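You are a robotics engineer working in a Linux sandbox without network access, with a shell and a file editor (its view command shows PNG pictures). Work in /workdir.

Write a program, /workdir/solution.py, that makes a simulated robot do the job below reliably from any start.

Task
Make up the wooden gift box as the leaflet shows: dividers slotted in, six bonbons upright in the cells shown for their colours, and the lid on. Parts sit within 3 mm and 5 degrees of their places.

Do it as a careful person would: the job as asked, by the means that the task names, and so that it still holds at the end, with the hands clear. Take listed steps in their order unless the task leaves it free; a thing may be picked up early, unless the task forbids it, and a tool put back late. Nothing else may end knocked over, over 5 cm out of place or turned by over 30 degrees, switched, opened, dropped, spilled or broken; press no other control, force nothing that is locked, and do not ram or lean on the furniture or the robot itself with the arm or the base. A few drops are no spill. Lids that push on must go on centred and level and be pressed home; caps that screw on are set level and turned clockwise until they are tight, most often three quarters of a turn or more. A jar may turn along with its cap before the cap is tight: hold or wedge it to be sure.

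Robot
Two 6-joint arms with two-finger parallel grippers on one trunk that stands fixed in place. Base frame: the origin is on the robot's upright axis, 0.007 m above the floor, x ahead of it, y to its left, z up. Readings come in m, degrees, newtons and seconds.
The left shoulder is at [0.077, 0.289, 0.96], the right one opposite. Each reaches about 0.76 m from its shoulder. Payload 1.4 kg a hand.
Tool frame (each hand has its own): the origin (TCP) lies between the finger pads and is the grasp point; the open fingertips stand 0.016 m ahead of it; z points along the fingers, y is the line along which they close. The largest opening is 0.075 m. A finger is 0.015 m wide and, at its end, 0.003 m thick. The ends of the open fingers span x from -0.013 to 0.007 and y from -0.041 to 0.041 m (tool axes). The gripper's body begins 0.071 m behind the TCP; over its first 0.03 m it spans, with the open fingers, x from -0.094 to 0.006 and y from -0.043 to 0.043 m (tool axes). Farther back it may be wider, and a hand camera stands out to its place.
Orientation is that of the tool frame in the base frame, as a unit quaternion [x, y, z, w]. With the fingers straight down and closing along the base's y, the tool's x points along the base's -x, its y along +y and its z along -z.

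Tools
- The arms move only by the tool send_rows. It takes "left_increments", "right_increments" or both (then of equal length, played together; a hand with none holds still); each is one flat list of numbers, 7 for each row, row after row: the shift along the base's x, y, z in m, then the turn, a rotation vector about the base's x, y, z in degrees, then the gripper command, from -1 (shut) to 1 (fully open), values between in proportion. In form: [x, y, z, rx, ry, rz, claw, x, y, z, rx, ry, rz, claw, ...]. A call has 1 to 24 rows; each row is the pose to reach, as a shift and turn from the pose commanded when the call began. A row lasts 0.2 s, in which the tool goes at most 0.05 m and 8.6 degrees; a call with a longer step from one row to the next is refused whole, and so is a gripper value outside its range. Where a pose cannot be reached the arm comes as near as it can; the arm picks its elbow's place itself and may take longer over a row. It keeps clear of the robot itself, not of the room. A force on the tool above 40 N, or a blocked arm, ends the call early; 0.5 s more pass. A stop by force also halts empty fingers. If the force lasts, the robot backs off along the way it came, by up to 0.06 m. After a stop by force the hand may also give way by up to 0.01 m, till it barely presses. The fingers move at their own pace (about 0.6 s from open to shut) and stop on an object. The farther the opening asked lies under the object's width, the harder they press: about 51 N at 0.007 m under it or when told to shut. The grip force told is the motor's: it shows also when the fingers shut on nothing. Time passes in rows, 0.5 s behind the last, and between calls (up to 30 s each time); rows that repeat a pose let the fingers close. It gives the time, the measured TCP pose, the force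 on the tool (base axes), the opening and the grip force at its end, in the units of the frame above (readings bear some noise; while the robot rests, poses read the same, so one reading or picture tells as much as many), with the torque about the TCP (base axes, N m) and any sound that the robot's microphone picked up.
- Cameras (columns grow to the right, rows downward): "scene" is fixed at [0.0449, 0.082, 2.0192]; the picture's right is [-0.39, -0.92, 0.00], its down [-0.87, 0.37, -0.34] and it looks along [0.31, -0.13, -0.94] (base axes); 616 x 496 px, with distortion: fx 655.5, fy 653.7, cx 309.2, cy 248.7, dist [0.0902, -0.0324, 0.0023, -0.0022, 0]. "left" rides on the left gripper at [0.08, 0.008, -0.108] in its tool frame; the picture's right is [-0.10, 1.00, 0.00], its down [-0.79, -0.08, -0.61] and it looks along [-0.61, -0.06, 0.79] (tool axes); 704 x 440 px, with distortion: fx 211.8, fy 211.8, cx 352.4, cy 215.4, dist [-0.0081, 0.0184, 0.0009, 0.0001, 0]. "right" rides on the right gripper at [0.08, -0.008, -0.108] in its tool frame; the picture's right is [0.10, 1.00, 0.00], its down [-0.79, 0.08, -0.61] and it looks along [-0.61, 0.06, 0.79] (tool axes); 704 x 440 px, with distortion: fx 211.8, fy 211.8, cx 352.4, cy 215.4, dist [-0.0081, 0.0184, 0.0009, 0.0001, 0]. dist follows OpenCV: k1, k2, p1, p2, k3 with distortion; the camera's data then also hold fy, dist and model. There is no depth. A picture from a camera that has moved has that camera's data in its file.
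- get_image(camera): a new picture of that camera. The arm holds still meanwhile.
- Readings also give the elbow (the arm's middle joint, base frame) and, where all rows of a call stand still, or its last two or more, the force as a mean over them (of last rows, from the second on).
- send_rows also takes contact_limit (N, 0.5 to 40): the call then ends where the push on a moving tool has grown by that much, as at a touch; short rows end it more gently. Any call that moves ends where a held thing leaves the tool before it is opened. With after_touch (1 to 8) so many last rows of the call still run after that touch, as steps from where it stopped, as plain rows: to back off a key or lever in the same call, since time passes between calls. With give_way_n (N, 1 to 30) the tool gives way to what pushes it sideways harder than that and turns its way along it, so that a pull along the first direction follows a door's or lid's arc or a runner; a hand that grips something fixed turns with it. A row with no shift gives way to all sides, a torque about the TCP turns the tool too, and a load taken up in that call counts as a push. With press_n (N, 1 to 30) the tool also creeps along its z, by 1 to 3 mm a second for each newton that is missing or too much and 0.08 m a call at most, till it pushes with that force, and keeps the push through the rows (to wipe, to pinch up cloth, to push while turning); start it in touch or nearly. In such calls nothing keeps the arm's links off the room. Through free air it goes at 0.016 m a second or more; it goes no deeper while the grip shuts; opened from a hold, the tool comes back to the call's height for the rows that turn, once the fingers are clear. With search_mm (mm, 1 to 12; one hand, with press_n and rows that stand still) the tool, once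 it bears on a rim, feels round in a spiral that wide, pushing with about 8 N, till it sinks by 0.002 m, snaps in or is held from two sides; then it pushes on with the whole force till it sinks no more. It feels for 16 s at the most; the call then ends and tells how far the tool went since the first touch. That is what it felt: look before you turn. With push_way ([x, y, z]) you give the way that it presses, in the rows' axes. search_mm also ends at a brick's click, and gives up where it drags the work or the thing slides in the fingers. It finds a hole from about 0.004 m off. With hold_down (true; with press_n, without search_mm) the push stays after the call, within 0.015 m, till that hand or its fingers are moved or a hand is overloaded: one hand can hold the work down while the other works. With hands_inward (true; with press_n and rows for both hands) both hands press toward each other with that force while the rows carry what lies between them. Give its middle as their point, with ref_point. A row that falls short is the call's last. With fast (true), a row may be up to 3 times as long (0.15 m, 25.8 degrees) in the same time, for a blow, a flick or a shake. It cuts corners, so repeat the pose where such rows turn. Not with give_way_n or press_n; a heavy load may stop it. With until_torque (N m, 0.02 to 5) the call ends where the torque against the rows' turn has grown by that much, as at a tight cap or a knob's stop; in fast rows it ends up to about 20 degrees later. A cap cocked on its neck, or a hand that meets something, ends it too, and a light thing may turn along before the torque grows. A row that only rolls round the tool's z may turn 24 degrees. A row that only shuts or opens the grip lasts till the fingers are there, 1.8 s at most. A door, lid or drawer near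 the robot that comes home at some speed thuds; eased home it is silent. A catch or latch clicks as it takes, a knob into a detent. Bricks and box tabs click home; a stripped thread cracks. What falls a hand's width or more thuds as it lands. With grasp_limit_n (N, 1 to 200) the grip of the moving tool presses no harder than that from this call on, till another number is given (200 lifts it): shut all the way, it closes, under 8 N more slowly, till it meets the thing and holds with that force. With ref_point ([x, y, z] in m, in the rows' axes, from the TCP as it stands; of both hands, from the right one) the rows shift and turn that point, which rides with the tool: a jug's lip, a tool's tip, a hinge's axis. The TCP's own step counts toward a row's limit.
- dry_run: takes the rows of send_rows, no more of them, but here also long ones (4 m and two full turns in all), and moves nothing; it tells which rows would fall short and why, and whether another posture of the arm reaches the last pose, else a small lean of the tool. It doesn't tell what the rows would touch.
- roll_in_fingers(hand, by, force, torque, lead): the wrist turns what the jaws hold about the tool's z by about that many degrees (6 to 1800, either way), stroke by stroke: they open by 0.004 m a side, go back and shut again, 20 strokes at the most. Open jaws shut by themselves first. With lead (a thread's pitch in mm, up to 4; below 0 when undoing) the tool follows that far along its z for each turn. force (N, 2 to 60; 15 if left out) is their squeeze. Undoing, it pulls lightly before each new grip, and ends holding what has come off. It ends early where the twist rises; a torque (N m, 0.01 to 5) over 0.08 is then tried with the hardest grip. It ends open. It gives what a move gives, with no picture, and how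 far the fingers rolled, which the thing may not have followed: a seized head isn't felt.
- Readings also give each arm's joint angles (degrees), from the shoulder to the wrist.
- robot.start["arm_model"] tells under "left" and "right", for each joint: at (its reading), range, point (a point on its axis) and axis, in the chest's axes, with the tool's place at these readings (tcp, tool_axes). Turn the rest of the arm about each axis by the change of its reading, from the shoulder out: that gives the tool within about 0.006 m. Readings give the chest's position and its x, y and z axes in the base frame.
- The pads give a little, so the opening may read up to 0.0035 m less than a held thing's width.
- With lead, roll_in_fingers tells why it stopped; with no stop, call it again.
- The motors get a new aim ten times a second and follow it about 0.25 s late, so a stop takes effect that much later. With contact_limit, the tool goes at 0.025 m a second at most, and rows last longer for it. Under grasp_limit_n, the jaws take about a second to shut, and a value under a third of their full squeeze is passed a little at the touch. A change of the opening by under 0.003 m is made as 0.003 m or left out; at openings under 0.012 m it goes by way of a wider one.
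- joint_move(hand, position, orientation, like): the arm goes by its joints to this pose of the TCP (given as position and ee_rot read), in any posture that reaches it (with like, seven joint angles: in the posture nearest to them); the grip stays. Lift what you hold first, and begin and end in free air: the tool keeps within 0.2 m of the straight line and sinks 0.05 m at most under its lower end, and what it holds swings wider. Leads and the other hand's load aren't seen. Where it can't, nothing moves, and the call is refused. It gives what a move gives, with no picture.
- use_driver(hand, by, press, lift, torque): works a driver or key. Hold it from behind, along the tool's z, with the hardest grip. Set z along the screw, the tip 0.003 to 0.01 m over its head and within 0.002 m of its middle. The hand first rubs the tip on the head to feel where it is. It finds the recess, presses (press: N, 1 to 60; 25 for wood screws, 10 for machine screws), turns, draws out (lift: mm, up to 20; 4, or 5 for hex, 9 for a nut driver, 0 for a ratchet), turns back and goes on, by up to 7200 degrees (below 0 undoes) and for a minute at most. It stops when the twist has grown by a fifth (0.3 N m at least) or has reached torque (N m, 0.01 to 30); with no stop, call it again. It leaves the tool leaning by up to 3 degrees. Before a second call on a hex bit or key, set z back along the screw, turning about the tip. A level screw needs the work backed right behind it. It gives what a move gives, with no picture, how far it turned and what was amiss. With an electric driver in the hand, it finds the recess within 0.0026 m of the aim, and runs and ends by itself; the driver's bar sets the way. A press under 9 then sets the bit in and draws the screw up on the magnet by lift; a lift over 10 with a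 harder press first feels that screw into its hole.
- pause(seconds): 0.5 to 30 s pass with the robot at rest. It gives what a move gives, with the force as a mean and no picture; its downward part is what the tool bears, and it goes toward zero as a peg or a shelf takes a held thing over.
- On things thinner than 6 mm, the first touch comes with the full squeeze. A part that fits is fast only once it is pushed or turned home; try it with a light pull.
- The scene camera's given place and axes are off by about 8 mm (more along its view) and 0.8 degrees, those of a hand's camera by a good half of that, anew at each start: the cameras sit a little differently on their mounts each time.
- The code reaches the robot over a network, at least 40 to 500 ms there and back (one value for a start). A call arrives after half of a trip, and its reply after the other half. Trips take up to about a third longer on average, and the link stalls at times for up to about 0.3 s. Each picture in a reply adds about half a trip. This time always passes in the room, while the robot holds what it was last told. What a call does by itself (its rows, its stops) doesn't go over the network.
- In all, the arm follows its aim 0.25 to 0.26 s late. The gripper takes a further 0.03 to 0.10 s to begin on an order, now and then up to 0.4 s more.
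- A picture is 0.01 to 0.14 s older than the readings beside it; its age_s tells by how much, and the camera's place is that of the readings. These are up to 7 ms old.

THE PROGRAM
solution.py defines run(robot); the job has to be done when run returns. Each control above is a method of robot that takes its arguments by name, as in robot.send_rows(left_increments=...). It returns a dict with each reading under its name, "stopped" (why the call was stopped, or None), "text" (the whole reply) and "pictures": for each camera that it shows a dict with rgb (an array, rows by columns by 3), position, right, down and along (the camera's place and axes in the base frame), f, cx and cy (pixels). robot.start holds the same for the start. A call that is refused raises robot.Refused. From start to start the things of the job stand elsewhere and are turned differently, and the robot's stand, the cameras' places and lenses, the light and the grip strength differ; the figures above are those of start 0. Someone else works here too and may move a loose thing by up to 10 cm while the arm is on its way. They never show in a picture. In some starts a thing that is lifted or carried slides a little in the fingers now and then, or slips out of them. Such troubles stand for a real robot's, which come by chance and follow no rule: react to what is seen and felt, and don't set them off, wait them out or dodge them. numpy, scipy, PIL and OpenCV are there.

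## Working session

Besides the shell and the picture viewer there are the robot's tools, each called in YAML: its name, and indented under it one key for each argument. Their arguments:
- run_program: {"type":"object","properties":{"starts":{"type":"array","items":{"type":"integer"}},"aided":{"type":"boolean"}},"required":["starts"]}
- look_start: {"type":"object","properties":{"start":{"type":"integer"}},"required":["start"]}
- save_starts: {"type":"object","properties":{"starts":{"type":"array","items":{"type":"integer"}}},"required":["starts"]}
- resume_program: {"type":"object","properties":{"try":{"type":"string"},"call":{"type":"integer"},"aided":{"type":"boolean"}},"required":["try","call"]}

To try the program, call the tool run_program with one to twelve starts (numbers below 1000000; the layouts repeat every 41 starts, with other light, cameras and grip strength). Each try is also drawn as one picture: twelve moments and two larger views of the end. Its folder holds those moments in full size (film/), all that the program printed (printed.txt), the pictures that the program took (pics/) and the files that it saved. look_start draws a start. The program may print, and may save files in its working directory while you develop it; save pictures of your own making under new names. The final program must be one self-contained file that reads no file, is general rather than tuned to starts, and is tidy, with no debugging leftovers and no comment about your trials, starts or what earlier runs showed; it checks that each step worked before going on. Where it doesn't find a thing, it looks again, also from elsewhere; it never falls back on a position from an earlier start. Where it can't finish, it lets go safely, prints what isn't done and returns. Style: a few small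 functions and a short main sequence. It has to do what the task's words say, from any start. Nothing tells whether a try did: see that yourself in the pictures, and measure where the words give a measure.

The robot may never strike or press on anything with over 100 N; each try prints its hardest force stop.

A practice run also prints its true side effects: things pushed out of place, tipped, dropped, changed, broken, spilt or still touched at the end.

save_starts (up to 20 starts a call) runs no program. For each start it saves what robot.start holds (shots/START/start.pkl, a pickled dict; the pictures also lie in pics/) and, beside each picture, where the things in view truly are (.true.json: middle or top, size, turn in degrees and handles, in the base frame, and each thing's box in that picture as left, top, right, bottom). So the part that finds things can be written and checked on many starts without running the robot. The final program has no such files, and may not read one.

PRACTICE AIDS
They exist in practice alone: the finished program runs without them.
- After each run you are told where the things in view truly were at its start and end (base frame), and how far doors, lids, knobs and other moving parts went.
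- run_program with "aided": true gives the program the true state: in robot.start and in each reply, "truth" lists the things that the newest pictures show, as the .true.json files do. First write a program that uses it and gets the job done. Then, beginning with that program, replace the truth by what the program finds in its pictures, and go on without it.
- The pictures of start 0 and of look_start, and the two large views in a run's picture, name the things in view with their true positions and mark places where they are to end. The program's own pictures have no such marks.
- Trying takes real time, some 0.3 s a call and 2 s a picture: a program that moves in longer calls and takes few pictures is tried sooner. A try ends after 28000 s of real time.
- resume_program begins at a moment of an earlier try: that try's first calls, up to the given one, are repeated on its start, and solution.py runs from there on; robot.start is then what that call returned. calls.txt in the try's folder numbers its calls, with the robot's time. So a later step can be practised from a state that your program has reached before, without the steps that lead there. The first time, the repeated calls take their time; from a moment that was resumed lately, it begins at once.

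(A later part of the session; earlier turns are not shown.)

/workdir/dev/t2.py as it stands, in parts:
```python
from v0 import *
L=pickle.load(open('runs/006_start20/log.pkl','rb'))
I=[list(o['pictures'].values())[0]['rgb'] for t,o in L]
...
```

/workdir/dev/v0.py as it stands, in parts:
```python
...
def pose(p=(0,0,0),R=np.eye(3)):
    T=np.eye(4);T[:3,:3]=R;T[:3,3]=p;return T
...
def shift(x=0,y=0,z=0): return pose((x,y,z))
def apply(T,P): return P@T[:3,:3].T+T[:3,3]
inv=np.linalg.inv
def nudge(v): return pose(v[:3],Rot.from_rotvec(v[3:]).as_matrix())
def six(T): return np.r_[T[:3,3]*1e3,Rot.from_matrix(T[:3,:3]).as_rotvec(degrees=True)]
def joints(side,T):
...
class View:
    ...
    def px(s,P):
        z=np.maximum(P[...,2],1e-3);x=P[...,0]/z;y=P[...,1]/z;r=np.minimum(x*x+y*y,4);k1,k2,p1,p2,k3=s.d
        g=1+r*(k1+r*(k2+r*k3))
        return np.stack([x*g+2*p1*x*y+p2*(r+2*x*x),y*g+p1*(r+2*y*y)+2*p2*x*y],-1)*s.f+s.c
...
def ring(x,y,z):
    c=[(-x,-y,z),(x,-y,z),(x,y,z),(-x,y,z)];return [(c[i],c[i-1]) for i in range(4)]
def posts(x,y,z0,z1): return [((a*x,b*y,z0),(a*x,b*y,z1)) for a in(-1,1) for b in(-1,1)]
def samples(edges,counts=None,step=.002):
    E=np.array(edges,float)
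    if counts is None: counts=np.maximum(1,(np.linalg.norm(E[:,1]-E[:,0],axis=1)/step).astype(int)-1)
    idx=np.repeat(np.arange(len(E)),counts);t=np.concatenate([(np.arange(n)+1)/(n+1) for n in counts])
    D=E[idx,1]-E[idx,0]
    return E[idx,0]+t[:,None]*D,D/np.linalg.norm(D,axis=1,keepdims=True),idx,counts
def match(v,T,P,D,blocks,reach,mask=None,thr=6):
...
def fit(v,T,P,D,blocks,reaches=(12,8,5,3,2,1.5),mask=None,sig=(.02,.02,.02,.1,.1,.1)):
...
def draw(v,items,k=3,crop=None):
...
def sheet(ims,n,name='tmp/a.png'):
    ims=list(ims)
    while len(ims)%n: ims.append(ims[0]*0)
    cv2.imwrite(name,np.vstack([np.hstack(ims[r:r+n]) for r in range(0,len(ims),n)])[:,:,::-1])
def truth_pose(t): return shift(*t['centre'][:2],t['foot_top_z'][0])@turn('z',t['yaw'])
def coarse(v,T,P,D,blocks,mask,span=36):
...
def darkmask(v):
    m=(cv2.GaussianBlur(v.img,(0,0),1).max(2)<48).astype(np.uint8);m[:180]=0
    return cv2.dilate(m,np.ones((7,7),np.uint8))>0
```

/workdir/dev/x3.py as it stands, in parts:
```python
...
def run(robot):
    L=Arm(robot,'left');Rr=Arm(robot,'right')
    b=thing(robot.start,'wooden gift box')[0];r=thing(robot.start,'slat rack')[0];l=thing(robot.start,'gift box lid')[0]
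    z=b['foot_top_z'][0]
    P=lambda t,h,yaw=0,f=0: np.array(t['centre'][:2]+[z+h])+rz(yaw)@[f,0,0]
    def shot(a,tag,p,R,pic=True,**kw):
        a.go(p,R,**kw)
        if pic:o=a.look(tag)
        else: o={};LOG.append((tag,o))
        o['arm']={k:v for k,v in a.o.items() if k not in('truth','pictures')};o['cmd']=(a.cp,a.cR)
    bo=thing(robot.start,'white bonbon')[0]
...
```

```bash
cd /workdir; cat > dev/t3.py <<'E'
from v0 import *
L=pickle.load(open('runs/007_start30/log.pkl','rb'))
def box(q):
    X,Y,H,x,y,fl=q
    E=ring(X,Y,H)+ring(x,y,H)+ring(X,Y,0)+posts(X,Y,0,H)+ring(x,y,fl)+posts(x,y,fl,H)
    B=[((-X,-Y,0),(-x,Y,H)),((x,-Y,0),(X,Y,H)),((-X,-Y,0),(X,-y,H)),((-X,y,0),(X,Y,H)),((-X,-Y,0),(X,Y,fl))]
    return E,B
E,B=box([.072,.0504,.04,.0648,.0435,.005]);P,D,idx,cnt=samples(E)
MOUNT=pose([.0791,.007,-.1074],Rot.from_matrix(np.c_[[-.097,.9953,0],np.cross([-.609,-.059,.791],[-.097,.9953,0]),[-.609,-.059,.791]]).as_matrix())
T=None
np.set_printoptions(precision=1,formatter={'float':lambda x:'%5.1f'%x})
for i,(t,o) in enumerate(L):
    if t!='step':continue
    v=View(o['pictures']['left']);W=truth_pose([t for t in o['truth'] if t['name']=='wooden gift box'][0]);m=darkmask(v)
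    first=T is None
    if first:T=coarse(v,inv(v.T)@W,P,D,B,m)
    T,fr,med=fit(v,T,P,D,B,(5,3,2,1.5),m)
    C=pose(*o['cmd']);Rd=v.T@inv(MOUNT);Tr=W@inv(T)@inv(MOUNT)
    if first: Z=(C,Rd,Tr);print(six(Tr@inv(Rd))[3:],(Tr-Rd)[:3,3]*1e3)
    d=lambda A,B:np.r_[(A-B)[:3,3]*1e3,six(A@inv(B))[3:]]
    print(i,d(C,Z[0]),d(Rd,Z[0]),d(Tr,Z[2])-d(Rd,Z[1]))
I=[list(o['pictures'].values())[0]['rgb'] for t,o in L if t in('bon','lid','rack','other')]
sheet([cv2.putText(cv2.resize(a,None,fx=.5,fy=.5,interpolation=cv2.INTER_AREA),str(i),(2,14),0,.5,(255,0,0),2) for i,a in enumerate(I)],5)
E
python3 dev/t3.py
```

```text
[ -0.0   0.8   3.0] [ -2.0   5.3   2.7]
3 [  0.0   0.0   0.0   0.0   0.0  -0.0] [ -0.0  -0.0   3.6  -0.0  -0.0  -0.1] [  0.0   0.0   0.0   0.0  -0.0   0.0]
4 [  1.5   0.0   0.0   0.0   0.0  -0.0] [  1.7   0.3   1.9   0.0   0.0   0.0] [ -0.8  -0.9   0.0   0.0   0.0  -0.1]
5 [  3.0   0.0   0.0   0.0   0.0  -0.0] [  3.6  -0.8   1.6  -0.1  -0.2   0.1] [ -0.8  -1.1   0.1   0.1   0.0  -0.2]
6 [  4.5   0.0   0.0   0.0   0.0  -0.0] [  4.6  -1.0   1.5  -0.1  -0.2   0.1] [ -1.0  -1.5  -0.1   0.1   0.0  -0.2]
7 [  6.0   0.0   0.0   0.0   0.0  -0.0] [  6.2  -0.3   1.3  -0.1  -0.2   0.3] [ -1.2  -1.9  -0.1   0.0   0.1  -0.2]
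8 [  7.5   0.0   0.0   0.0   0.0  -0.0] [  7.8  -1.5   1.3  -0.2  -0.3   0.3] [ -1.0  -1.6  -0.2   0.1   0.1  -0.2]
9 [  6.0   0.0   0.0   0.0   0.0  -0.0] [  6.1  -0.8   0.4  -0.0  -0.1   0.2] [ -0.8  -1.4  -0.4   0.1   0.2  -0.2]
10 [  4.5   0.0   0.0   0.0   0.0  -0.0] [  3.4   0.6  -0.8   0.2   0.3   0.2] [ -0.7  -1.0  -0.8   0.1   0.2  -0.1]
11 [  3.0   0.0   0.0   0.0   0.0  -0.0] [  2.4   0.7  -0.9   0.3   0.3   0.1] [ -0.7  -0.5  -0.8   0.1   0.1  -0.1]
12 [  1.5   0.0   0.0   0.0   0.0  -0.0] [  0.1   1.1  -0.4   0.3   0.3   0.0] [  0.0   0.1  -1.0   0.2   0.1   0.1]
13 [  0.0   0.0   0.0   0.0   0.0  -0.0] [ -1.1   0.7  -1.2   0.3   0.4  -0.1] [  0.1   0.5  -0.6   0.2   0.2   0.1]
14 [  0.0   1.5   0.0   0.0   0.0  -0.0] [ -1.7   1.8  -0.0   0.3   0.4  -0.0] [ -0.2   0.0  -0.8   0.1   0.1   0.0]
15 [  0.0   3.0   0.0   0.0   0.0  -0.0] [ -1.4   3.0  -0.0   0.3   0.4   0.1] [ -0.8  -0.9  -0.8   0.1   0.1  -0.1]
16 [  0.0   4.5   0.0   0.0   0.0  -0.0] [ -2.4   4.6  -1.1   0.3   0.4   0.2] [ -1.3  -1.5  -0.6   0.1   0.1  -0.2]
17 [  0.0   6.0   0.0   0.0   0.0  -0.0] [ -1.9   5.5  -1.3   0.3   0.4   0.3] [ -1.4  -1.6  -0.5   0.1   0.1  -0.2]
18 [  0.0   7.5   0.0   0.0   0.0  -0.0] [ -2.0   7.1  -1.4   0.2   0.3   0.4] [ -1.4  -1.7  -0.5   0.1   0.1  -0.2]
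19 [  0.0   6.0   0.0   0.0   0.0  -0.0] [ -2.1   6.7  -1.2   0.2   0.3   0.4] [ -1.1  -1.4  -0.6   0.0   0.1  -0.2]
20 [  0.0   4.5   0.0   0.0   0.0  -0.0] [ -0.8   4.6  -0.1   0.1   0.1   0.3] [ -0.6  -0.5  -0.3   0.0   0.1  -0.1]
21 [  0.0   3.0   0.0   0.0   0.0  -0.0] [ -0.1   2.9   1.3  -0.1  -0.2   0.2] [  0.3   0.1  -0.3   0.1   0.0   0.1]
22 [  0.0   1.5   0.0   0.0   0.0  -0.0] [  1.1   1.0   1.2  -0.2  -0.3   0.0] [  0.3   0.3  -0.1   0.0  -0.0   0.1]
23 [  0.0   0.0   0.0   0.0   0.0  -0.0] [  1.0   0.1   1.3  -0.2  -0.2  -0.1] [  0.1   0.1  -0.1  -0.0  -0.0   0.0]
24 [  0.0   0.0   1.5   0.0   0.0  -0.0] [  0.8  -0.6   2.6  -0.1  -0.2  -0.1] [  0.3   0.4  -0.2   0.0  -0.0   0.0]
25 [  0.0   0.0   3.0   0.0   0.0  -0.0] [  0.1  -0.2   3.1  -0.0  -0.1  -0.1] [  0.1   0.2  -0.6   0.0   0.0   0.0]
26 [  0.0   0.0   4.5   0.0   0.0  -0.0] [ -0.7   0.1   3.9   0.1   0.1  -0.1] [  0.3   0.2  -0.7   0.1   0.0   0.0]
27 [  0.0   0.0   6.0   0.0   0.0  -0.0] [ -0.8   0.1   4.1   0.1   0.1  -0.1] [  0.3   0.3  -0.8   0.1   0.0   0.0]
28 [  0.0   0.0   7.5   0.0   0.0  -0.0] [ -0.6  -0.7   6.7   0.0   0.0  -0.1] [  0.2   0.3  -0.9   0.1   0.0   0.0]
29 [  0.0   0.0   6.0   0.0   0.0  -0.0] [ -0.0  -0.5   6.5  -0.0  -0.0  -0.1] [  0.0  -0.0  -0.5   0.0   0.0  -0.0]
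30 [  0.0   0.0   4.5   0.0   0.0  -0.0] [ -0.8   0.3   5.3   0.1   0.1  -0.1] [ -0.3  -0.2  -0.4   0.1   0.1  -0.0]
31 [  0.0   0.0   3.0   0.0   0.0  -0.0] [ -1.0   0.4   4.3   0.1   0.1  -0.0] [ -0.4  -0.2  -0.2   0.2   0.1  -0.0]
32 [  0.0   0.0   1.5   0.0   0.0  -0.0] [ -1.0   0.3   2.8   0.1   0.2  -0.1] [ -0.2  -0.1   0.0   0.1   0.1   0.0]
33 [  0.0   0.0   0.0   0.0   0.0  -0.0] [ -0.9   0.0   1.8   0.1   0.1  -0.1] [ -0.3   0.1  -0.4   0.1   0.1  -0.0]
34 [  0.0   0.0   0.0   0.0   0.0   0.7] [ -0.4   0.2   1.2   0.0   0.1   0.4] [ -0.5  -0.5  -0.5   0.2   0.1  -0.1]
35 [  0.0   0.0   0.0   0.0   0.0   1.4] [ -1.1   0.8   0.2   0.2   0.3   1.1] [ -0.8  -0.8  -0.4   0.2   0.1  -0.2]
36 [  0.0   0.0   0.0   0.0   0.0   2.1] [ -0.2   0.6   0.7   0.2   0.3   1.8] [ -0.8  -1.6  -0.2   0.1  -0.0  -0.3]
37 [  0.0   0.0   0.0   0.0   0.0   1.4] [ -0.3   0.5   0.8   0.1   0.3   1.7] [ -0.8  -1.5  -0.3   0.1  -0.0  -0.2]
38 [  0.0   0.0   0.0   0.0   0.0   0.7] [  0.5  -0.2   1.2   0.0   0.1   1.2] [ -0.6  -1.1   0.1   0.1  -0.0  -0.1]
39 [  0.0   0.0   0.0   0.0   0.0  -0.0] [ -0.1   0.1   1.1   0.0   0.2   0.5] [ -0.5  -0.6  -0.3   0.1   0.0  -0.1]
40 [  0.0   0.0   0.0   0.7  -0.0  -0.0] [  0.1  -0.3   1.0   0.5  -0.1   0.2] [  0.3   0.1  -0.2   0.1   0.0   0.1]
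41 [  0.0   0.0   0.0   1.4  -0.0  -0.0] [  0.5  -1.1   0.9   1.3  -0.3   0.1] [  0.4  -0.2  -0.3   0.1   0.0   0.1]
42 [  0.0   0.0   0.0   2.1  -0.0  -0.0] [  0.3  -1.0   1.4   1.9   0.1  -0.1] [  0.5   0.1  -0.5   0.1   0.0   0.1]
43 [  0.0   0.0   0.0   1.4  -0.0   0.0] [ -1.1   0.9  -1.3   1.7   0.1   0.1] [ -0.3  -0.5  -0.8   0.2   0.1  -0.1]
44 [  0.0   0.0   0.0   0.7   0.0  -0.0] [ -1.2   1.0  -0.9   1.0   0.3   0.2] [ -1.4  -1.5  -0.8   0.2   0.1  -0.2]
45 [  0.0   0.0   0.0   0.0   0.0   0.0] [ -0.6   0.5  -1.6   0.5   0.1   0.4] [ -1.4  -1.3  -0.7   0.2   0.1  -0.2]
```

View /workdir/tmp/a.png

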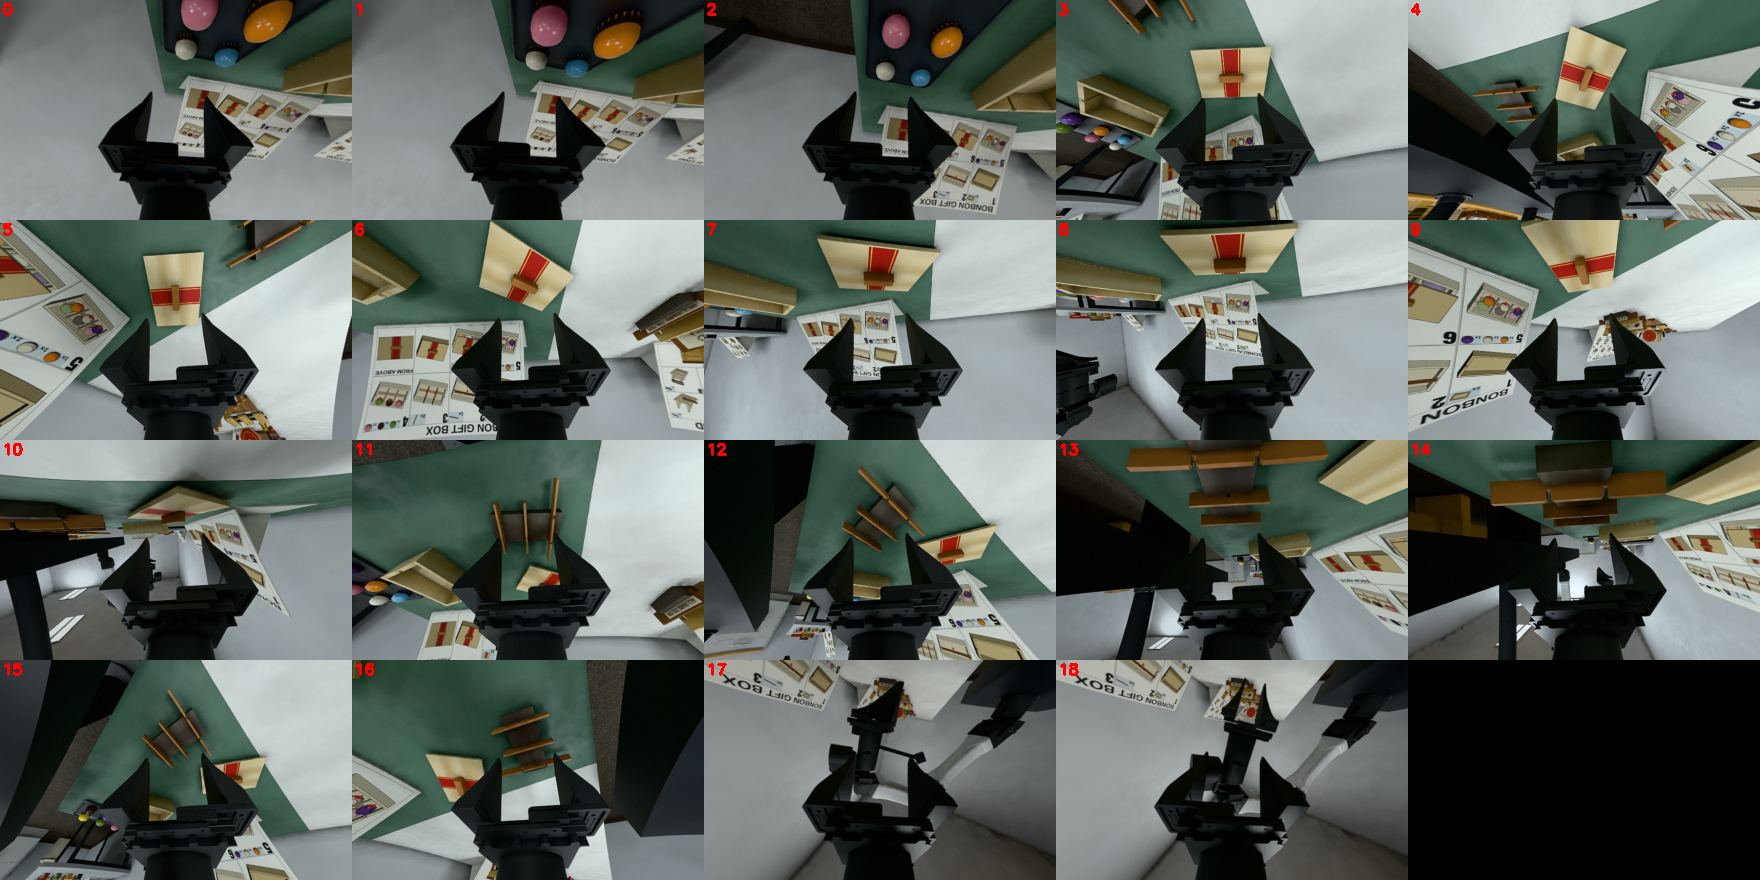

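```bash
cd /workdir && python3 -c "import matplotlib; print(matplotlib.__version__)"; cat > dev/t4.py <<'E'
from v0 import *
L=pickle.load(open('runs/007_start30/log.pkl','rb'))
C=[];Q=[]
for i,(t,o) in enumerate(L):
    if t not in('step','rand'):continue
    a=o['arm']
    C.append(joints('left',pose(*o['cmd']))[0]);Q.append(joints('left',pose(a['left_position'],Rot.from_quat(a['left_ee_rot']).as_matrix()))[0])
C=np.array(C);Q=np.array(Q)
im=np.full((900,1600,3),255,np.uint8)
for j in range(6):
    for A,col in((C,(0,0,255)),(Q,(255,0,0))):
        y=75+150*j-(A[:,j]-C[:,j].mean())*(90 if j==0 else 45);x=np.arange(len(y))*14+20
        cv2.polylines(im,[np.c_[x,y].astype(np.int32)],0,col,1,cv2.LINE_AA)
sheet([im],1,'tmp/b.png')
print((Q-C).mean(0),(Q-C).std(0),np.ptp(Q-C,axis=0))
I=[list(o['pictures'].values())[0]['rgb'] for t,o in L if t in('bon','lid','rack','other')]
def c(i,x,y,w,g=.7): 
    a=cv2.resize(I[i][y:y+w//2,x:x+w],(800,400),interpolation=cv2.INTER_CUBIC)
    return (255*(a/255.)**g).astype(np.uint8)[::-1,::-1]
sheet([c(14,150,0,380),c(10,250,70,220),c(17,230,30,280,.5),c(18,230,30,280,.5),c(1,330,0,280),c(13,240,60,220)],2)
E
python3 dev/t4.py
```

```text
[ 0.    0.   -0.07  0.17 -0.02  0.04] [0.08 0.23 0.29 0.31 0.17 0.24] [0.41 1.04 1.42 1.61 0.87 0.98]Traceback (most recent call last):
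  File "<string>", line 1, in <module>
    import matplotlib; print(matplotlib.__version__)
    ^^^^^^^^^^^^^^^^^
ModuleNotFoundError: No module named 'matplotlib'
```

View /workdir/tmp/b.png

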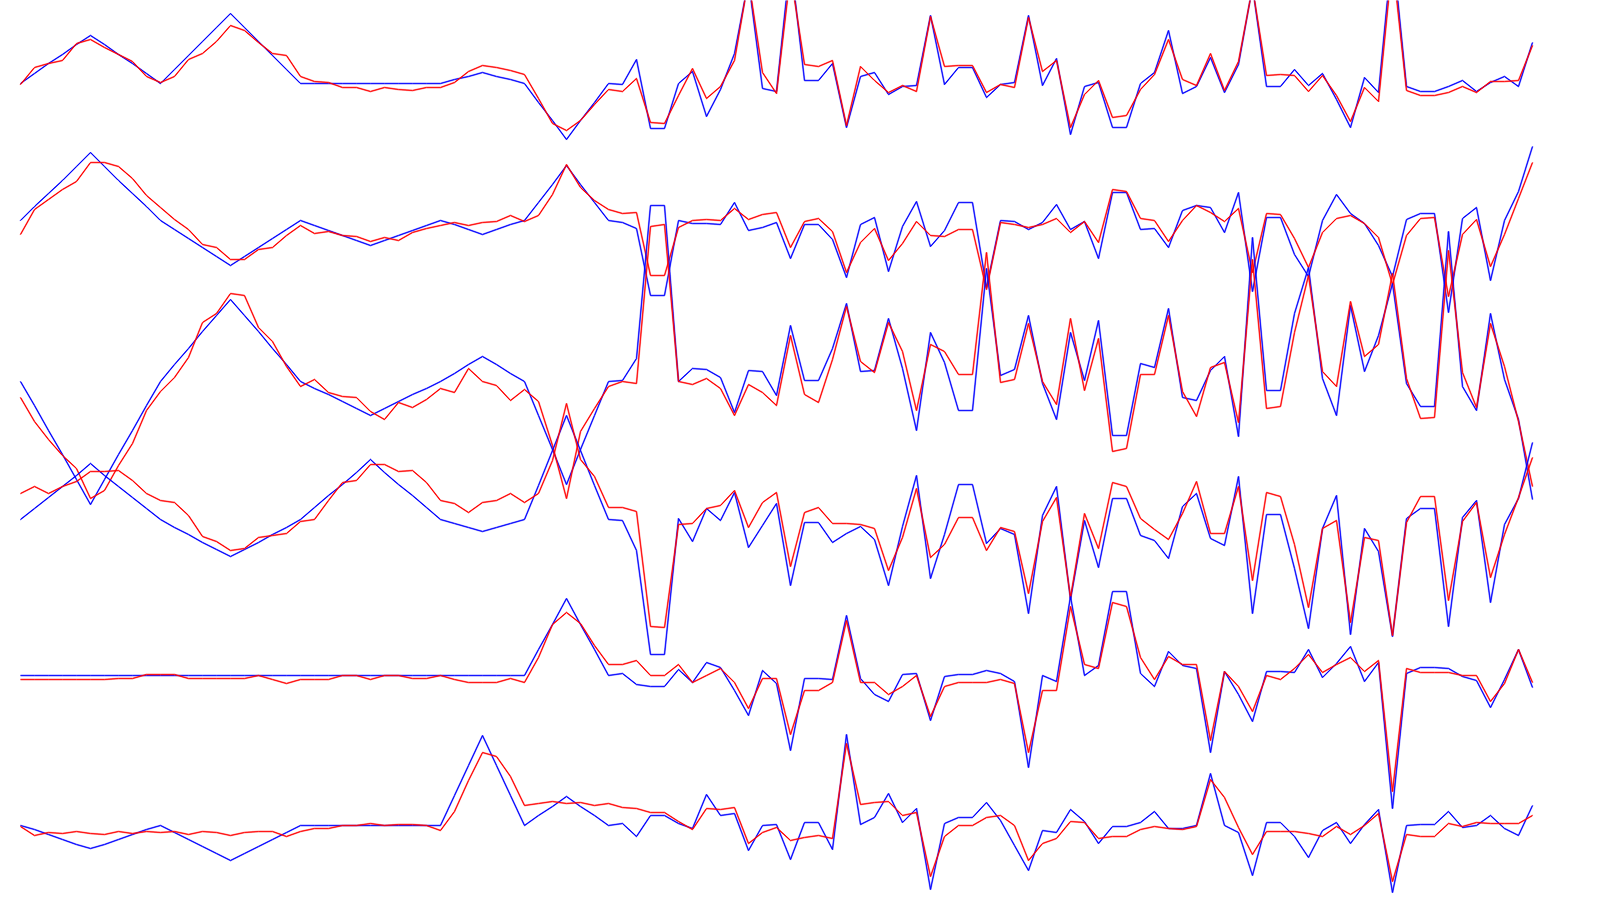

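View /workdir/tmp/a.png

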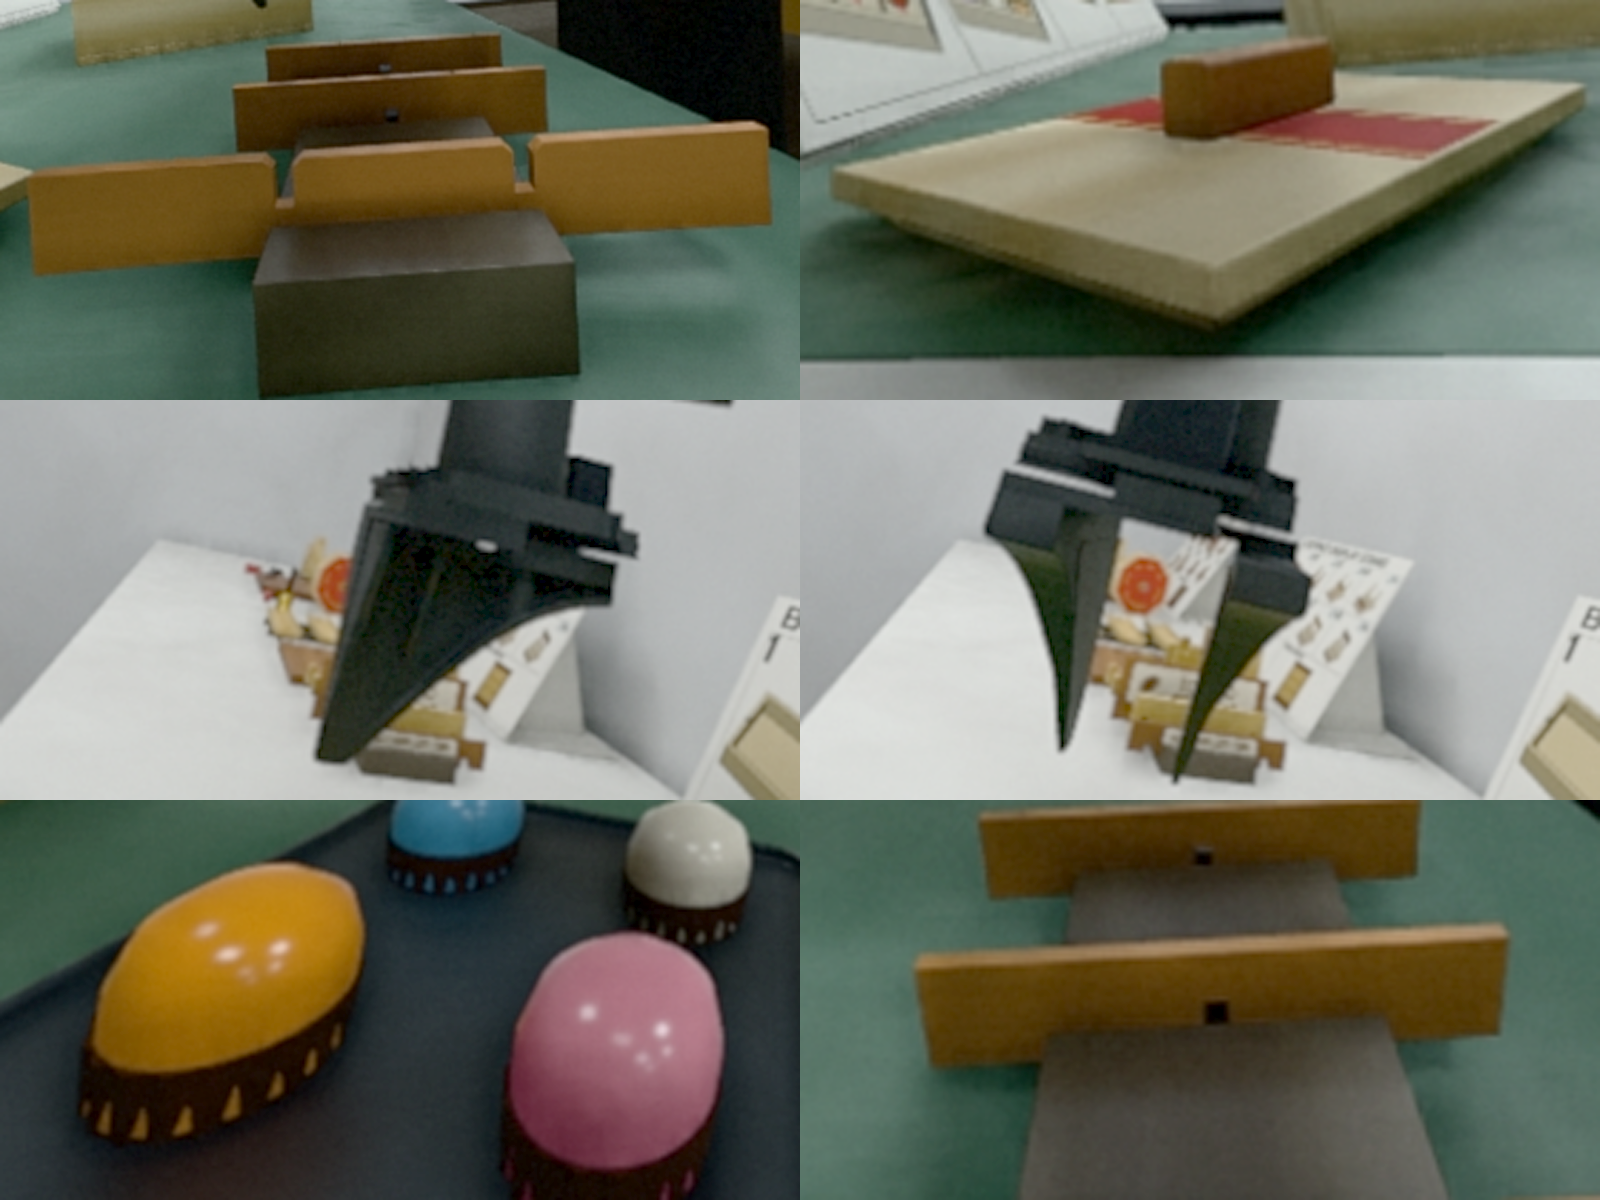

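```bash
cd /workdir && cat > dev/t5.py <<'E'
from v0 import *
L=pickle.load(open('runs/006_start20/log.pkl','rb'))
I=[list(o['pictures'].values())[0]['rgb'] for t,o in L]
def c(a,x,y,w,h,k=4,g=.5): 
    a=cv2.resize(a[y:y+h,x:x+w],None,fx=k,fy=k,interpolation=cv2.INTER_CUBIC)
    a=(255*(a/255.)**g).astype(np.uint8)
    for u in range(-(-x//20)*20,x+w,20):
        cv2.putText(a,str(u),(int((u-x+.5)*k)-12,10),0,.4,(255,0,0),1)
        for v in range(-(-y//20)*20,y+h,20):
            cv2.circle(a,(int((u-x+.5)*k),int((v-y+.5)*k)),1,(255,0,0),-1);cv2.putText(a,str(v),(0,int((v-y+.5)*k)+4),0,.4,(255,0,0),1)
    return a
sheet([c(I[34],170,170,400,180),np.hstack([c(I[37],260,170,200,180),c(I[39],260,170,200,180)])],1)
import json
for i in (0,41,1,42,2,43):
    print(i,[(t['centre'],t['yaw']) for t in json.load(open(f'shots/{i}/pics/000_scene.true.json'))['things'] if t['name'] in('wooden gift box','gift box lid')])
E
python3 dev/t5.py
```

```text
0 [([0.464, -0.067, 0.753], 153.0), ([0.656, 0.077, 0.747], -96.0)]
41 [([0.464, -0.067, 0.762], 153.0), ([0.656, 0.077, 0.756], -96.0)]
1 [([0.577, -0.031, 0.765], 49.0), ([0.607, 0.164, 0.76], -2.0)]
42 [([0.577, -0.031, 0.767], 49.0), ([0.607, 0.164, 0.761], -2.0)]
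2 [([0.427, 0.076, 0.76], 116.0), ([0.575, 0.183, 0.754], -82.0)]
43 [([0.427, 0.076, 0.755], 116.0), ([0.575, 0.183, 0.749], -82.0)]
```

View /workdir/tmp/a.png

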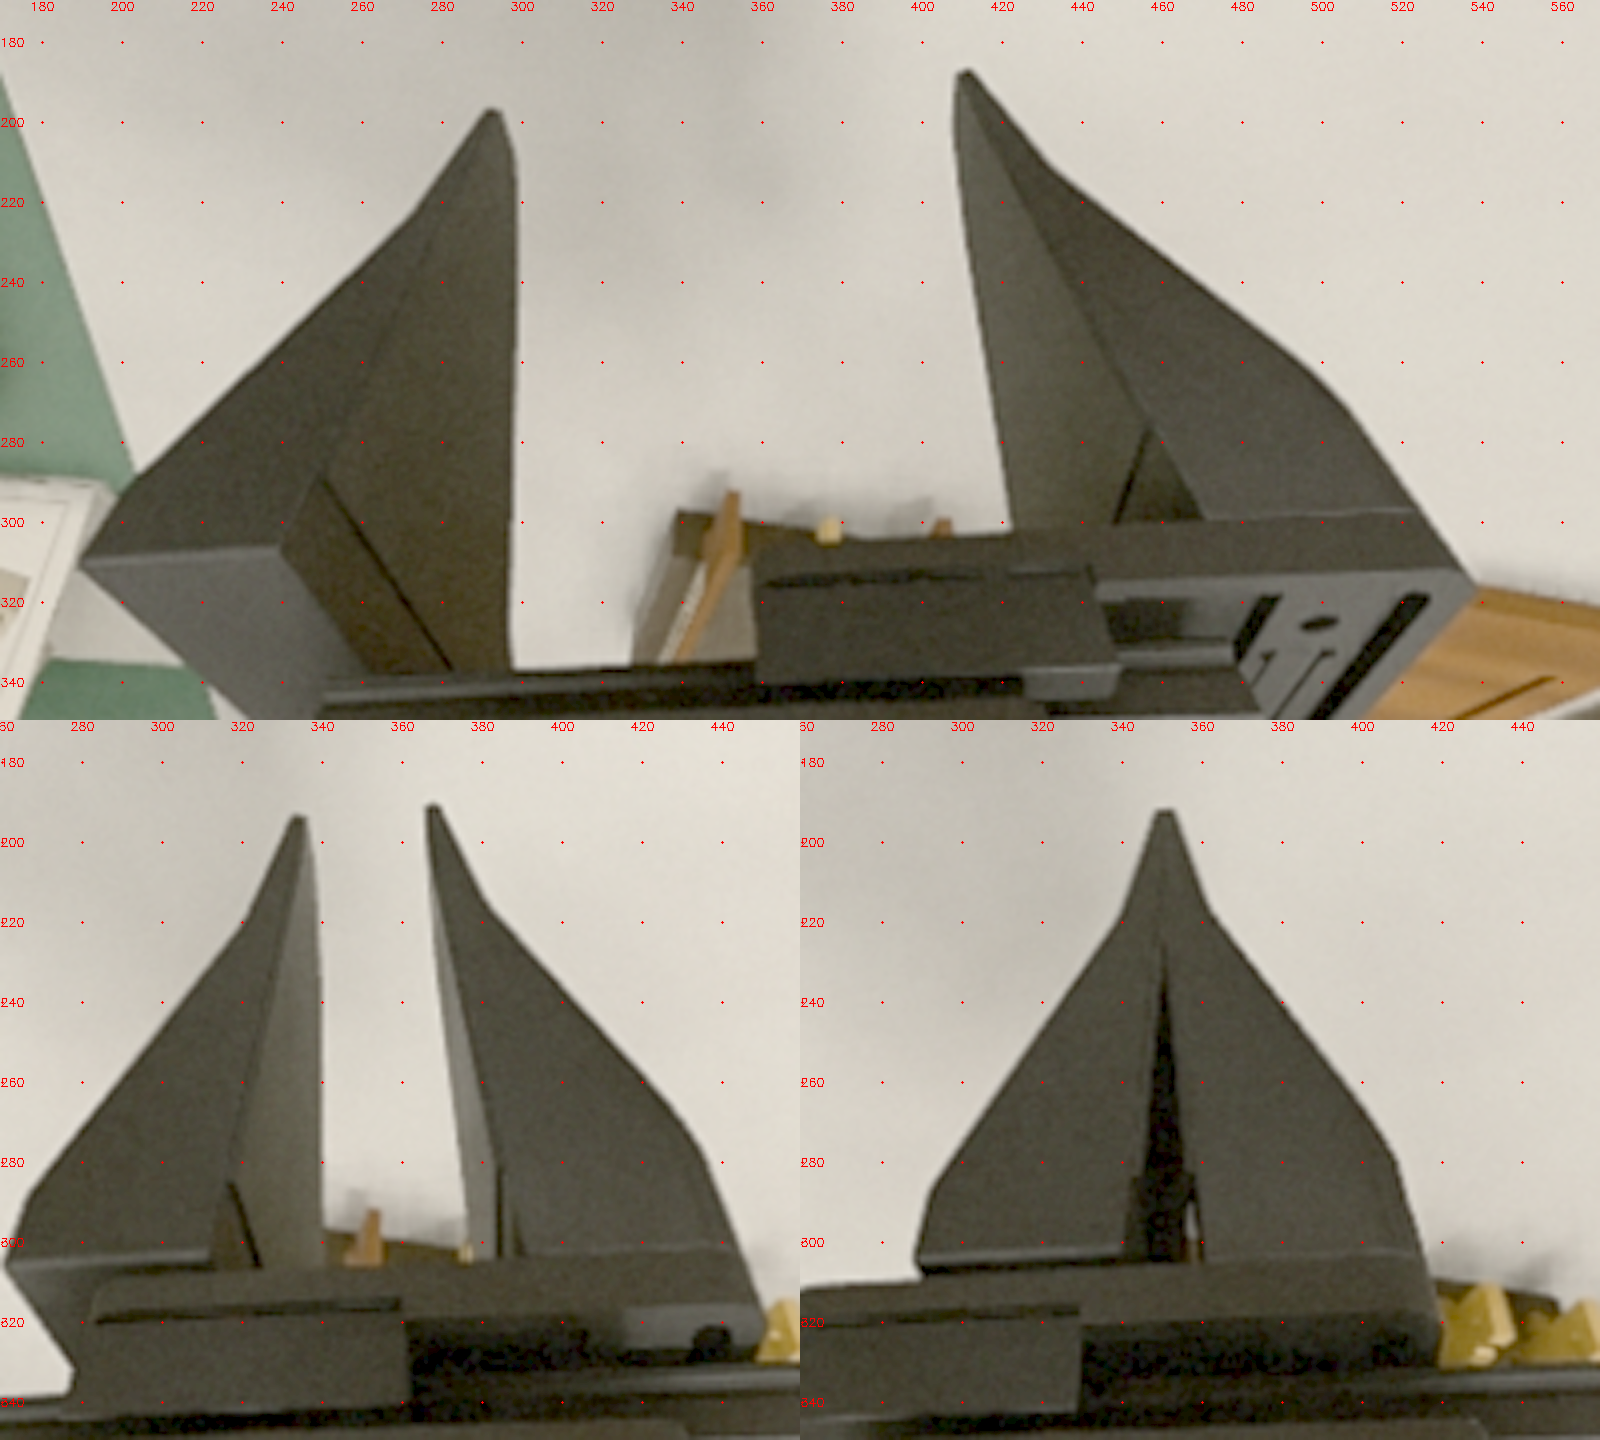

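```bash
cd /workdir && cat > dev/t6.py <<'E'
from v0 import *
import os
L=pickle.load(open('runs/006_start20/log.pkl','rb'))
MS={}
S=[pickle.load(open(f'shots/{i}/start.pkl','rb')) for i in sorted(map(int,os.listdir('shots')))]
for s in('left','right'):
    A=[inv(pose(d[s+'_position'],Rot.from_quat(d[s+'_ee_rot']).as_matrix()))@View(d['pictures'][s]).T for d in S]
    MS[s]=pose(np.mean([a[:3,3] for a in A],0),Rot.from_matrix([a[:3,:3] for a in A]).mean().as_matrix());print(s,six(MS[s]),np.std([six(a) for a in A],0))
A=[inv(pose(o['arm']['left_position'],Rot.from_quat(o['arm']['left_ee_rot']).as_matrix()))@View(o['pictures']['left']).T for t,o in L if t=='box']
print('later',np.mean([six(a) for a in A],0),np.std([six(a) for a in A],0))
def fing(q,w):
    xa,za,yb,xc,yc,zc,xd,yd,xf,xg,yg=q
    E=[]
    for s in(-1,1):
        p=lambda x,y,z:(x,s*(w/2+y),z)
        E+=[(p(xa,0,za),p(xa,yb,za)),(p(xa,yb,za),p(xc,yc,zc)),(p(xc,yc,zc),p(xd,yd,-.04)),(p(xf,0,.01),p(xg,yg,-.02))]
    return E
q=np.array([.006,.016,.0015,.006,.006,-.011,.006,.021,-.007,-.025,0.]);cnt=np.array([3,14,20,20]*2)
obs=[(View(o['pictures']['left']),o['arm']['left_gripper_width']) for t,o in L if t=='fing']
P,D,_,_=samples(fing(q,obs[0][1]),cnt)
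T,fr,med=fit(obs[0][0],inv(MS['left']),P,D,[],sig=(.01,.01,.01,1e-4,1e-4,1e-4));print(fr,med,six(inv(T)))
for it in range(4):
    M=[]
    for v,w in obs:
        P,D,idx,_=samples(fing(q,w),cnt);ok,u,n,g,vis=match(v,T,P,D,[],3,thr=25);M.append((ok&((idx%4!=3)|(w>.03)),u,n))
    def f(x):
        return np.concatenate([((v.px(apply(T,samples(fing(x,w),cnt)[0][ok]))-u[ok])*n[ok]).sum(1) for (v,w),(ok,u,n) in zip(obs,M)]+[(x-q)*100])
    r=least_squares(f,q,loss='cauchy',f_scale=.3,x_scale=.001);q=r.x;print(q*1e3,np.median(abs(r.fun)))
for s in('left','right'):
  for sr in (1e-5,.005):
    out=[]
    for d in S:
        v=View(d['pictures'][s]);P,D,_,_=samples(fing(q,d[s+'_gripper_width']),cnt)
        T,fr,med=max((fit(v,inv(MS[s])@shift(0,y,0),P,D,[],sig=(.01,.01,.01,sr,sr,sr)) for y in(-.004,0,.004)),key=lambda r:r[1])
        out.append(np.r_[(inv(T)-MS[s])[:3,3]*1e3,six(inv(T)@inv(MS[s]))[3:],fr,med])
    out=np.array(out);g=out[:,6]>.75;print(s,g.sum(),out[g].mean(0),out[g].std(0),abs(out[g]).max(0))
E
python3 dev/t6.py
```

```text
left [  79.24    7.   -107.37  -28.47  -31.35   91.76] [0.17 0.18 0.18 0.08 0.08 0.07]
right [  78.72   -9.18 -106.18  -30.56  -27.73   81.1 ] [0.36 0.2  0.41 0.08 0.08 0.09]
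later [  79.14    7.03 -107.33  -28.41  -31.36   91.73] [0.25 0.2  0.24 0.06 0.06 0.05]
0.6140350877192983 0.4853480816903064 [  80.52    8.2  -109.16  -28.47  -31.35   91.76]
[  7.87  10.31   2.61   7.89   7.24 -15.16   7.46  17.24  -4.72 -28.77   0.51] 0.14064489716444206
[  8.06  10.18   2.68   7.74   7.59 -16.49   7.42  17.6   -4.55 -29.34   0.6 ] 0.12328112025781485
[  8.04  10.22   2.69   7.76   7.58 -16.48   7.39  17.65  -4.54 -29.31   0.6 ] 0.11720692394163379
[  8.05  10.21   2.69   7.75   7.58 -16.47   7.4   17.63  -4.53 -29.32   0.6 ] 0.11756831600546087
left 52 [ 1.69  0.86 -4.53  0.    0.   -0.    0.96  0.17] [3.51 3.33 3.08 0.   0.   0.   0.04 0.06] [11.15 10.42 10.84  0.    0.    0.    1.    0.29]
left 52 [ 1.09  1.23 -4.94  0.09  0.34  0.11  0.98  0.08] [3.5  3.32 3.2  0.3  0.28 0.2  0.02 0.02] [10.61 10.62 11.49  0.93  0.83  0.51  1.    0.13]
right 39 [ 3.09  1.26 -7.57 -0.    0.    0.    0.88  0.18] [4.03 2.53 5.42 0.   0.   0.   0.07 0.06] [11.37  8.4  18.59  0.    0.    0.    0.98  0.33]
right 44 [ 2.38  0.52 -7.84 -0.22  0.36 -0.18  0.89  0.11] [4.06 2.39 5.6  0.35 0.38 0.24 0.07 0.04] [10.79  7.36 17.86  1.11  1.39  0.8   1.    0.21]
```

```bash
cd /workdir && cat > dev/t7.py <<'E'
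exec(open('dev/t6.py').read().split('P,D,_,_=samples')[0])
def cfit(v,s,q,w):
    P,D,idx,_=samples(fing(q,w),cnt);T=inv(MS[s])
    ok,u,n,g,vis=match(v,T,P,D,[],1)
    sgn=np.array([1,1,1,-1,-1,-1,-1,1])[idx]
    b=np.log(cv2.GaussianBlur(v.img[...,1],(0,0),1.5)+10);gx=cv2.Sobel(b,-1,1,0);gy=cv2.Sobel(b,-1,0,1)
    G=np.mgrid[-.012:.0121:.002,-.012:.0121:.002,-.012:.0121:.002].reshape(3,-1).T
    uv=v.px(apply(T,P[None]+G[:,None]))
    sc=np.clip((v.at(uv,gx)*n[:,0]+v.at(uv,gy)*n[:,1])*sgn,-1,1).mean(1)
    k=abs(sc).argmax()
    return fit(v,T@pose(G[k]),P,D,[],(3,2,1.5),sig=(.01,.01,.01,.005,.005,.005))+(sc[k],)
q=np.array([.0069,.015,.0015,.0066,.006,-.0115,.0063,.021,-.004,-.024,0.0005])
for it in range(3):
    T0=cfit(obs[0][0],'left',q,obs[0][1])[0]
    O=[(v,w,0) for v,w in obs];Ts=[T0];sides=['left']
    for s in('left','right'):
        for d in S:
            v=View(d['pictures'][s]);w=d[s+'_gripper_width'];T,fr,med,sc=cfit(v,s,q,w)
            if fr>.75: O.append((v,w,len(Ts)));Ts.append(T);sides.append(s)
    M=[]
    for v,w,k in O:
        P,D,idx,_=samples(fing(q,w),cnt);ok,u,n,g,vis=match(v,Ts[k],P,D,[],2,thr=12);M.append((ok&((idx%4!=3)|(w>.03)),u,n))
    def f(x):
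        TT=[T@nudge(x[11+6*k:17+6*k]) for k,T in enumerate(Ts)]
        return np.concatenate([((v.px(apply(TT[k],samples(fing(x[:11],w),cnt)[0][ok]))-u[ok])*n[ok]).sum(1)*(3 if k==0 else 1) for (v,w,k),(ok,u,n) in zip(O,M)]+[six(T@MS[s])/[3,3,3,.3,.3,.3]*.2 for T,s in zip(TT,sides)])
    from scipy.sparse import lil_matrix
    rows=np.concatenate([np.full(m[0].sum(),o[2]) for m,o in zip(M,O)]+[np.full(6,k) for k in range(len(Ts))])
    x=np.r_[q,np.zeros(6*len(Ts))]
    for gn in range(5):
        r0=f(x);J=np.zeros((len(r0),len(x)))
        for j in range(11): e=x.copy();e[j]+=1e-6;J[:,j]=(f(e)-r0)/1e-6
        for j in range(6): e=x.copy();e[11+j::6]+=1e-6;J[np.arange(len(r0)),11+6*rows+j]=(f(e)-r0)/1e-6
        w=1/(1+(r0/.5)**2);x-=np.linalg.solve(J.T@(J*w[:,None]),J.T@(w*r0))
    q=x[:11];Ts=[T@nudge(x[11+6*k:17+6*k]) for k,T in enumerate(Ts)];print(len(Ts),q*1e3,np.median(abs(r0)))
for s in('left','right'):
    out=np.array([np.r_[(inv(T)-MS[s])[:3,3]*1e3,six(inv(T)@inv(MS[s]))[3:]] for T,a in zip(Ts,sides) if a==s]);print(s,len(out),out.mean(0),out.std(0),abs(out).max(0))
print(sc,six(inv(Ts[0])))
E
time python3 dev/t7.py
```

```text
left [  79.24    7.   -107.37  -28.47  -31.35   91.76] [0.17 0.18 0.18 0.08 0.08 0.07]
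right [  78.72   -9.18 -106.18  -30.56  -27.73   81.1 ] [0.36 0.2  0.41 0.08 0.08 0.09]
later [  79.14    7.03 -107.33  -28.41  -31.36   91.73] [0.25 0.2  0.24 0.06 0.06 0.05]
54 [  5.63  25.58   1.12   5.55   6.92  -8.46   5.52  19.83  -9.45 -36.19   0.63] 0.11825982106569496
83 [  5.69  26.45   0.99   6.13   7.39 -10.69   6.13  19.56 -11.78 -37.98   1.35] 0.09196906407029504
94 [  5.43  27.2    0.92   5.76   7.5  -10.23   5.8   19.84 -12.68 -39.     1.49] 0.08196662818325438
left 53 [-0.58  0.87  2.18 -0.01  0.02  0.01] [3.41 3.16 3.18 0.32 0.31 0.25] [8.53 9.94 8.92 0.81 0.73 0.57]
right 41 [ 0.56  0.47 -0.85 -0.15  0.   -0.19] [4.54 2.62 5.69 0.3  0.32 0.3 ] [13.16  7.63 10.81  0.89  0.87  1.22]
-0.666225822512593 [  78.77    7.14 -102.42  -28.95  -31.2    91.49]
real	0m18.012s
user	0m19.092s
sys	0m1.363s
```

```bash
cd /workdir && cat > dev/t8.py <<'E'
exec(open('dev/t7.py').read().split('for it in range(3)')[0])
ims=[]
for s in('left','right'):
    for d in S[:6]:
        v=View(d['pictures'][s]);w=d[s+'_gripper_width'];T,fr,med,sc=cfit(v,s,q,w)
        P=samples(fing(q,w),cnt)[0]
        print(s,w,fr,med,sc,(inv(T)-MS[s])[:3,3]*1e3)
        ims.append(draw(v,[(v.px(apply(T,P)),(255,0,0)),(v.px(apply(inv(MS[s]),P)),(0,255,255))],2)[330:660,400:1000])
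sheet(ims,3)
E
time python3 dev/t8.py
```

```text
left [  79.24    7.   -107.37  -28.47  -31.35   91.76] [0.17 0.18 0.18 0.08 0.08 0.07]
right [  78.72   -9.18 -106.18  -30.56  -27.73   81.1 ] [0.36 0.2  0.41 0.08 0.08 0.09]
later [  79.14    7.03 -107.33  -28.41  -31.36   91.73] [0.25 0.2  0.24 0.06 0.06 0.05]
left 0.075 0.8070175438596491 0.1935961521176151 -0.9796297630401194 [12.09 -3.12 -2.93]
left 0.075 0.7719298245614035 0.17277653091214984 -0.982373918630493 [11.99  5.41  0.55]
left 0.075 0.8070175438596491 0.14685989422479004 -0.9328845740161255 [19.51 -1.47 -2.42]
left 0.075 0.7894736842105263 0.11005983115667003 -1.0 [14.49 -1.72  0.35]
left 0.075 0.7894736842105263 0.14301926520418703 -0.9014760464800208 [17.73 -3.35  0.13]
left 0.075 0.7368421052631579 0.18711824214198414 -0.8941317227293921 [7.12 0.9  5.55]
right 0.075 0.6842105263157895 0.18871838123708418 -0.716011379513562 [7.75 0.01 1.26]
right 0.075 0.6929824561403509 0.28450703938155714 -0.5739560620411738 [6.58 3.57 1.96]
right 0.075 0.38596491228070173 0.08144900043063483 -0.4262809877176262 [15.28 -0.49 12.08]
right 0.075 0.7719298245614035 0.23645454608053723 -0.6371727210160661 [18.77  0.46 -9.47]
right 0.075 0.7368421052631579 0.17405560425726596 -0.913923644645677 [14.96  0.98  1.13]
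right 0.075 0.7807017543859649 0.1593682925070581 -0.8822147791011836 [11.64  4.13 -3.97]
real	0m1.302s
user	0m1.293s
sys	0m0.217s
```

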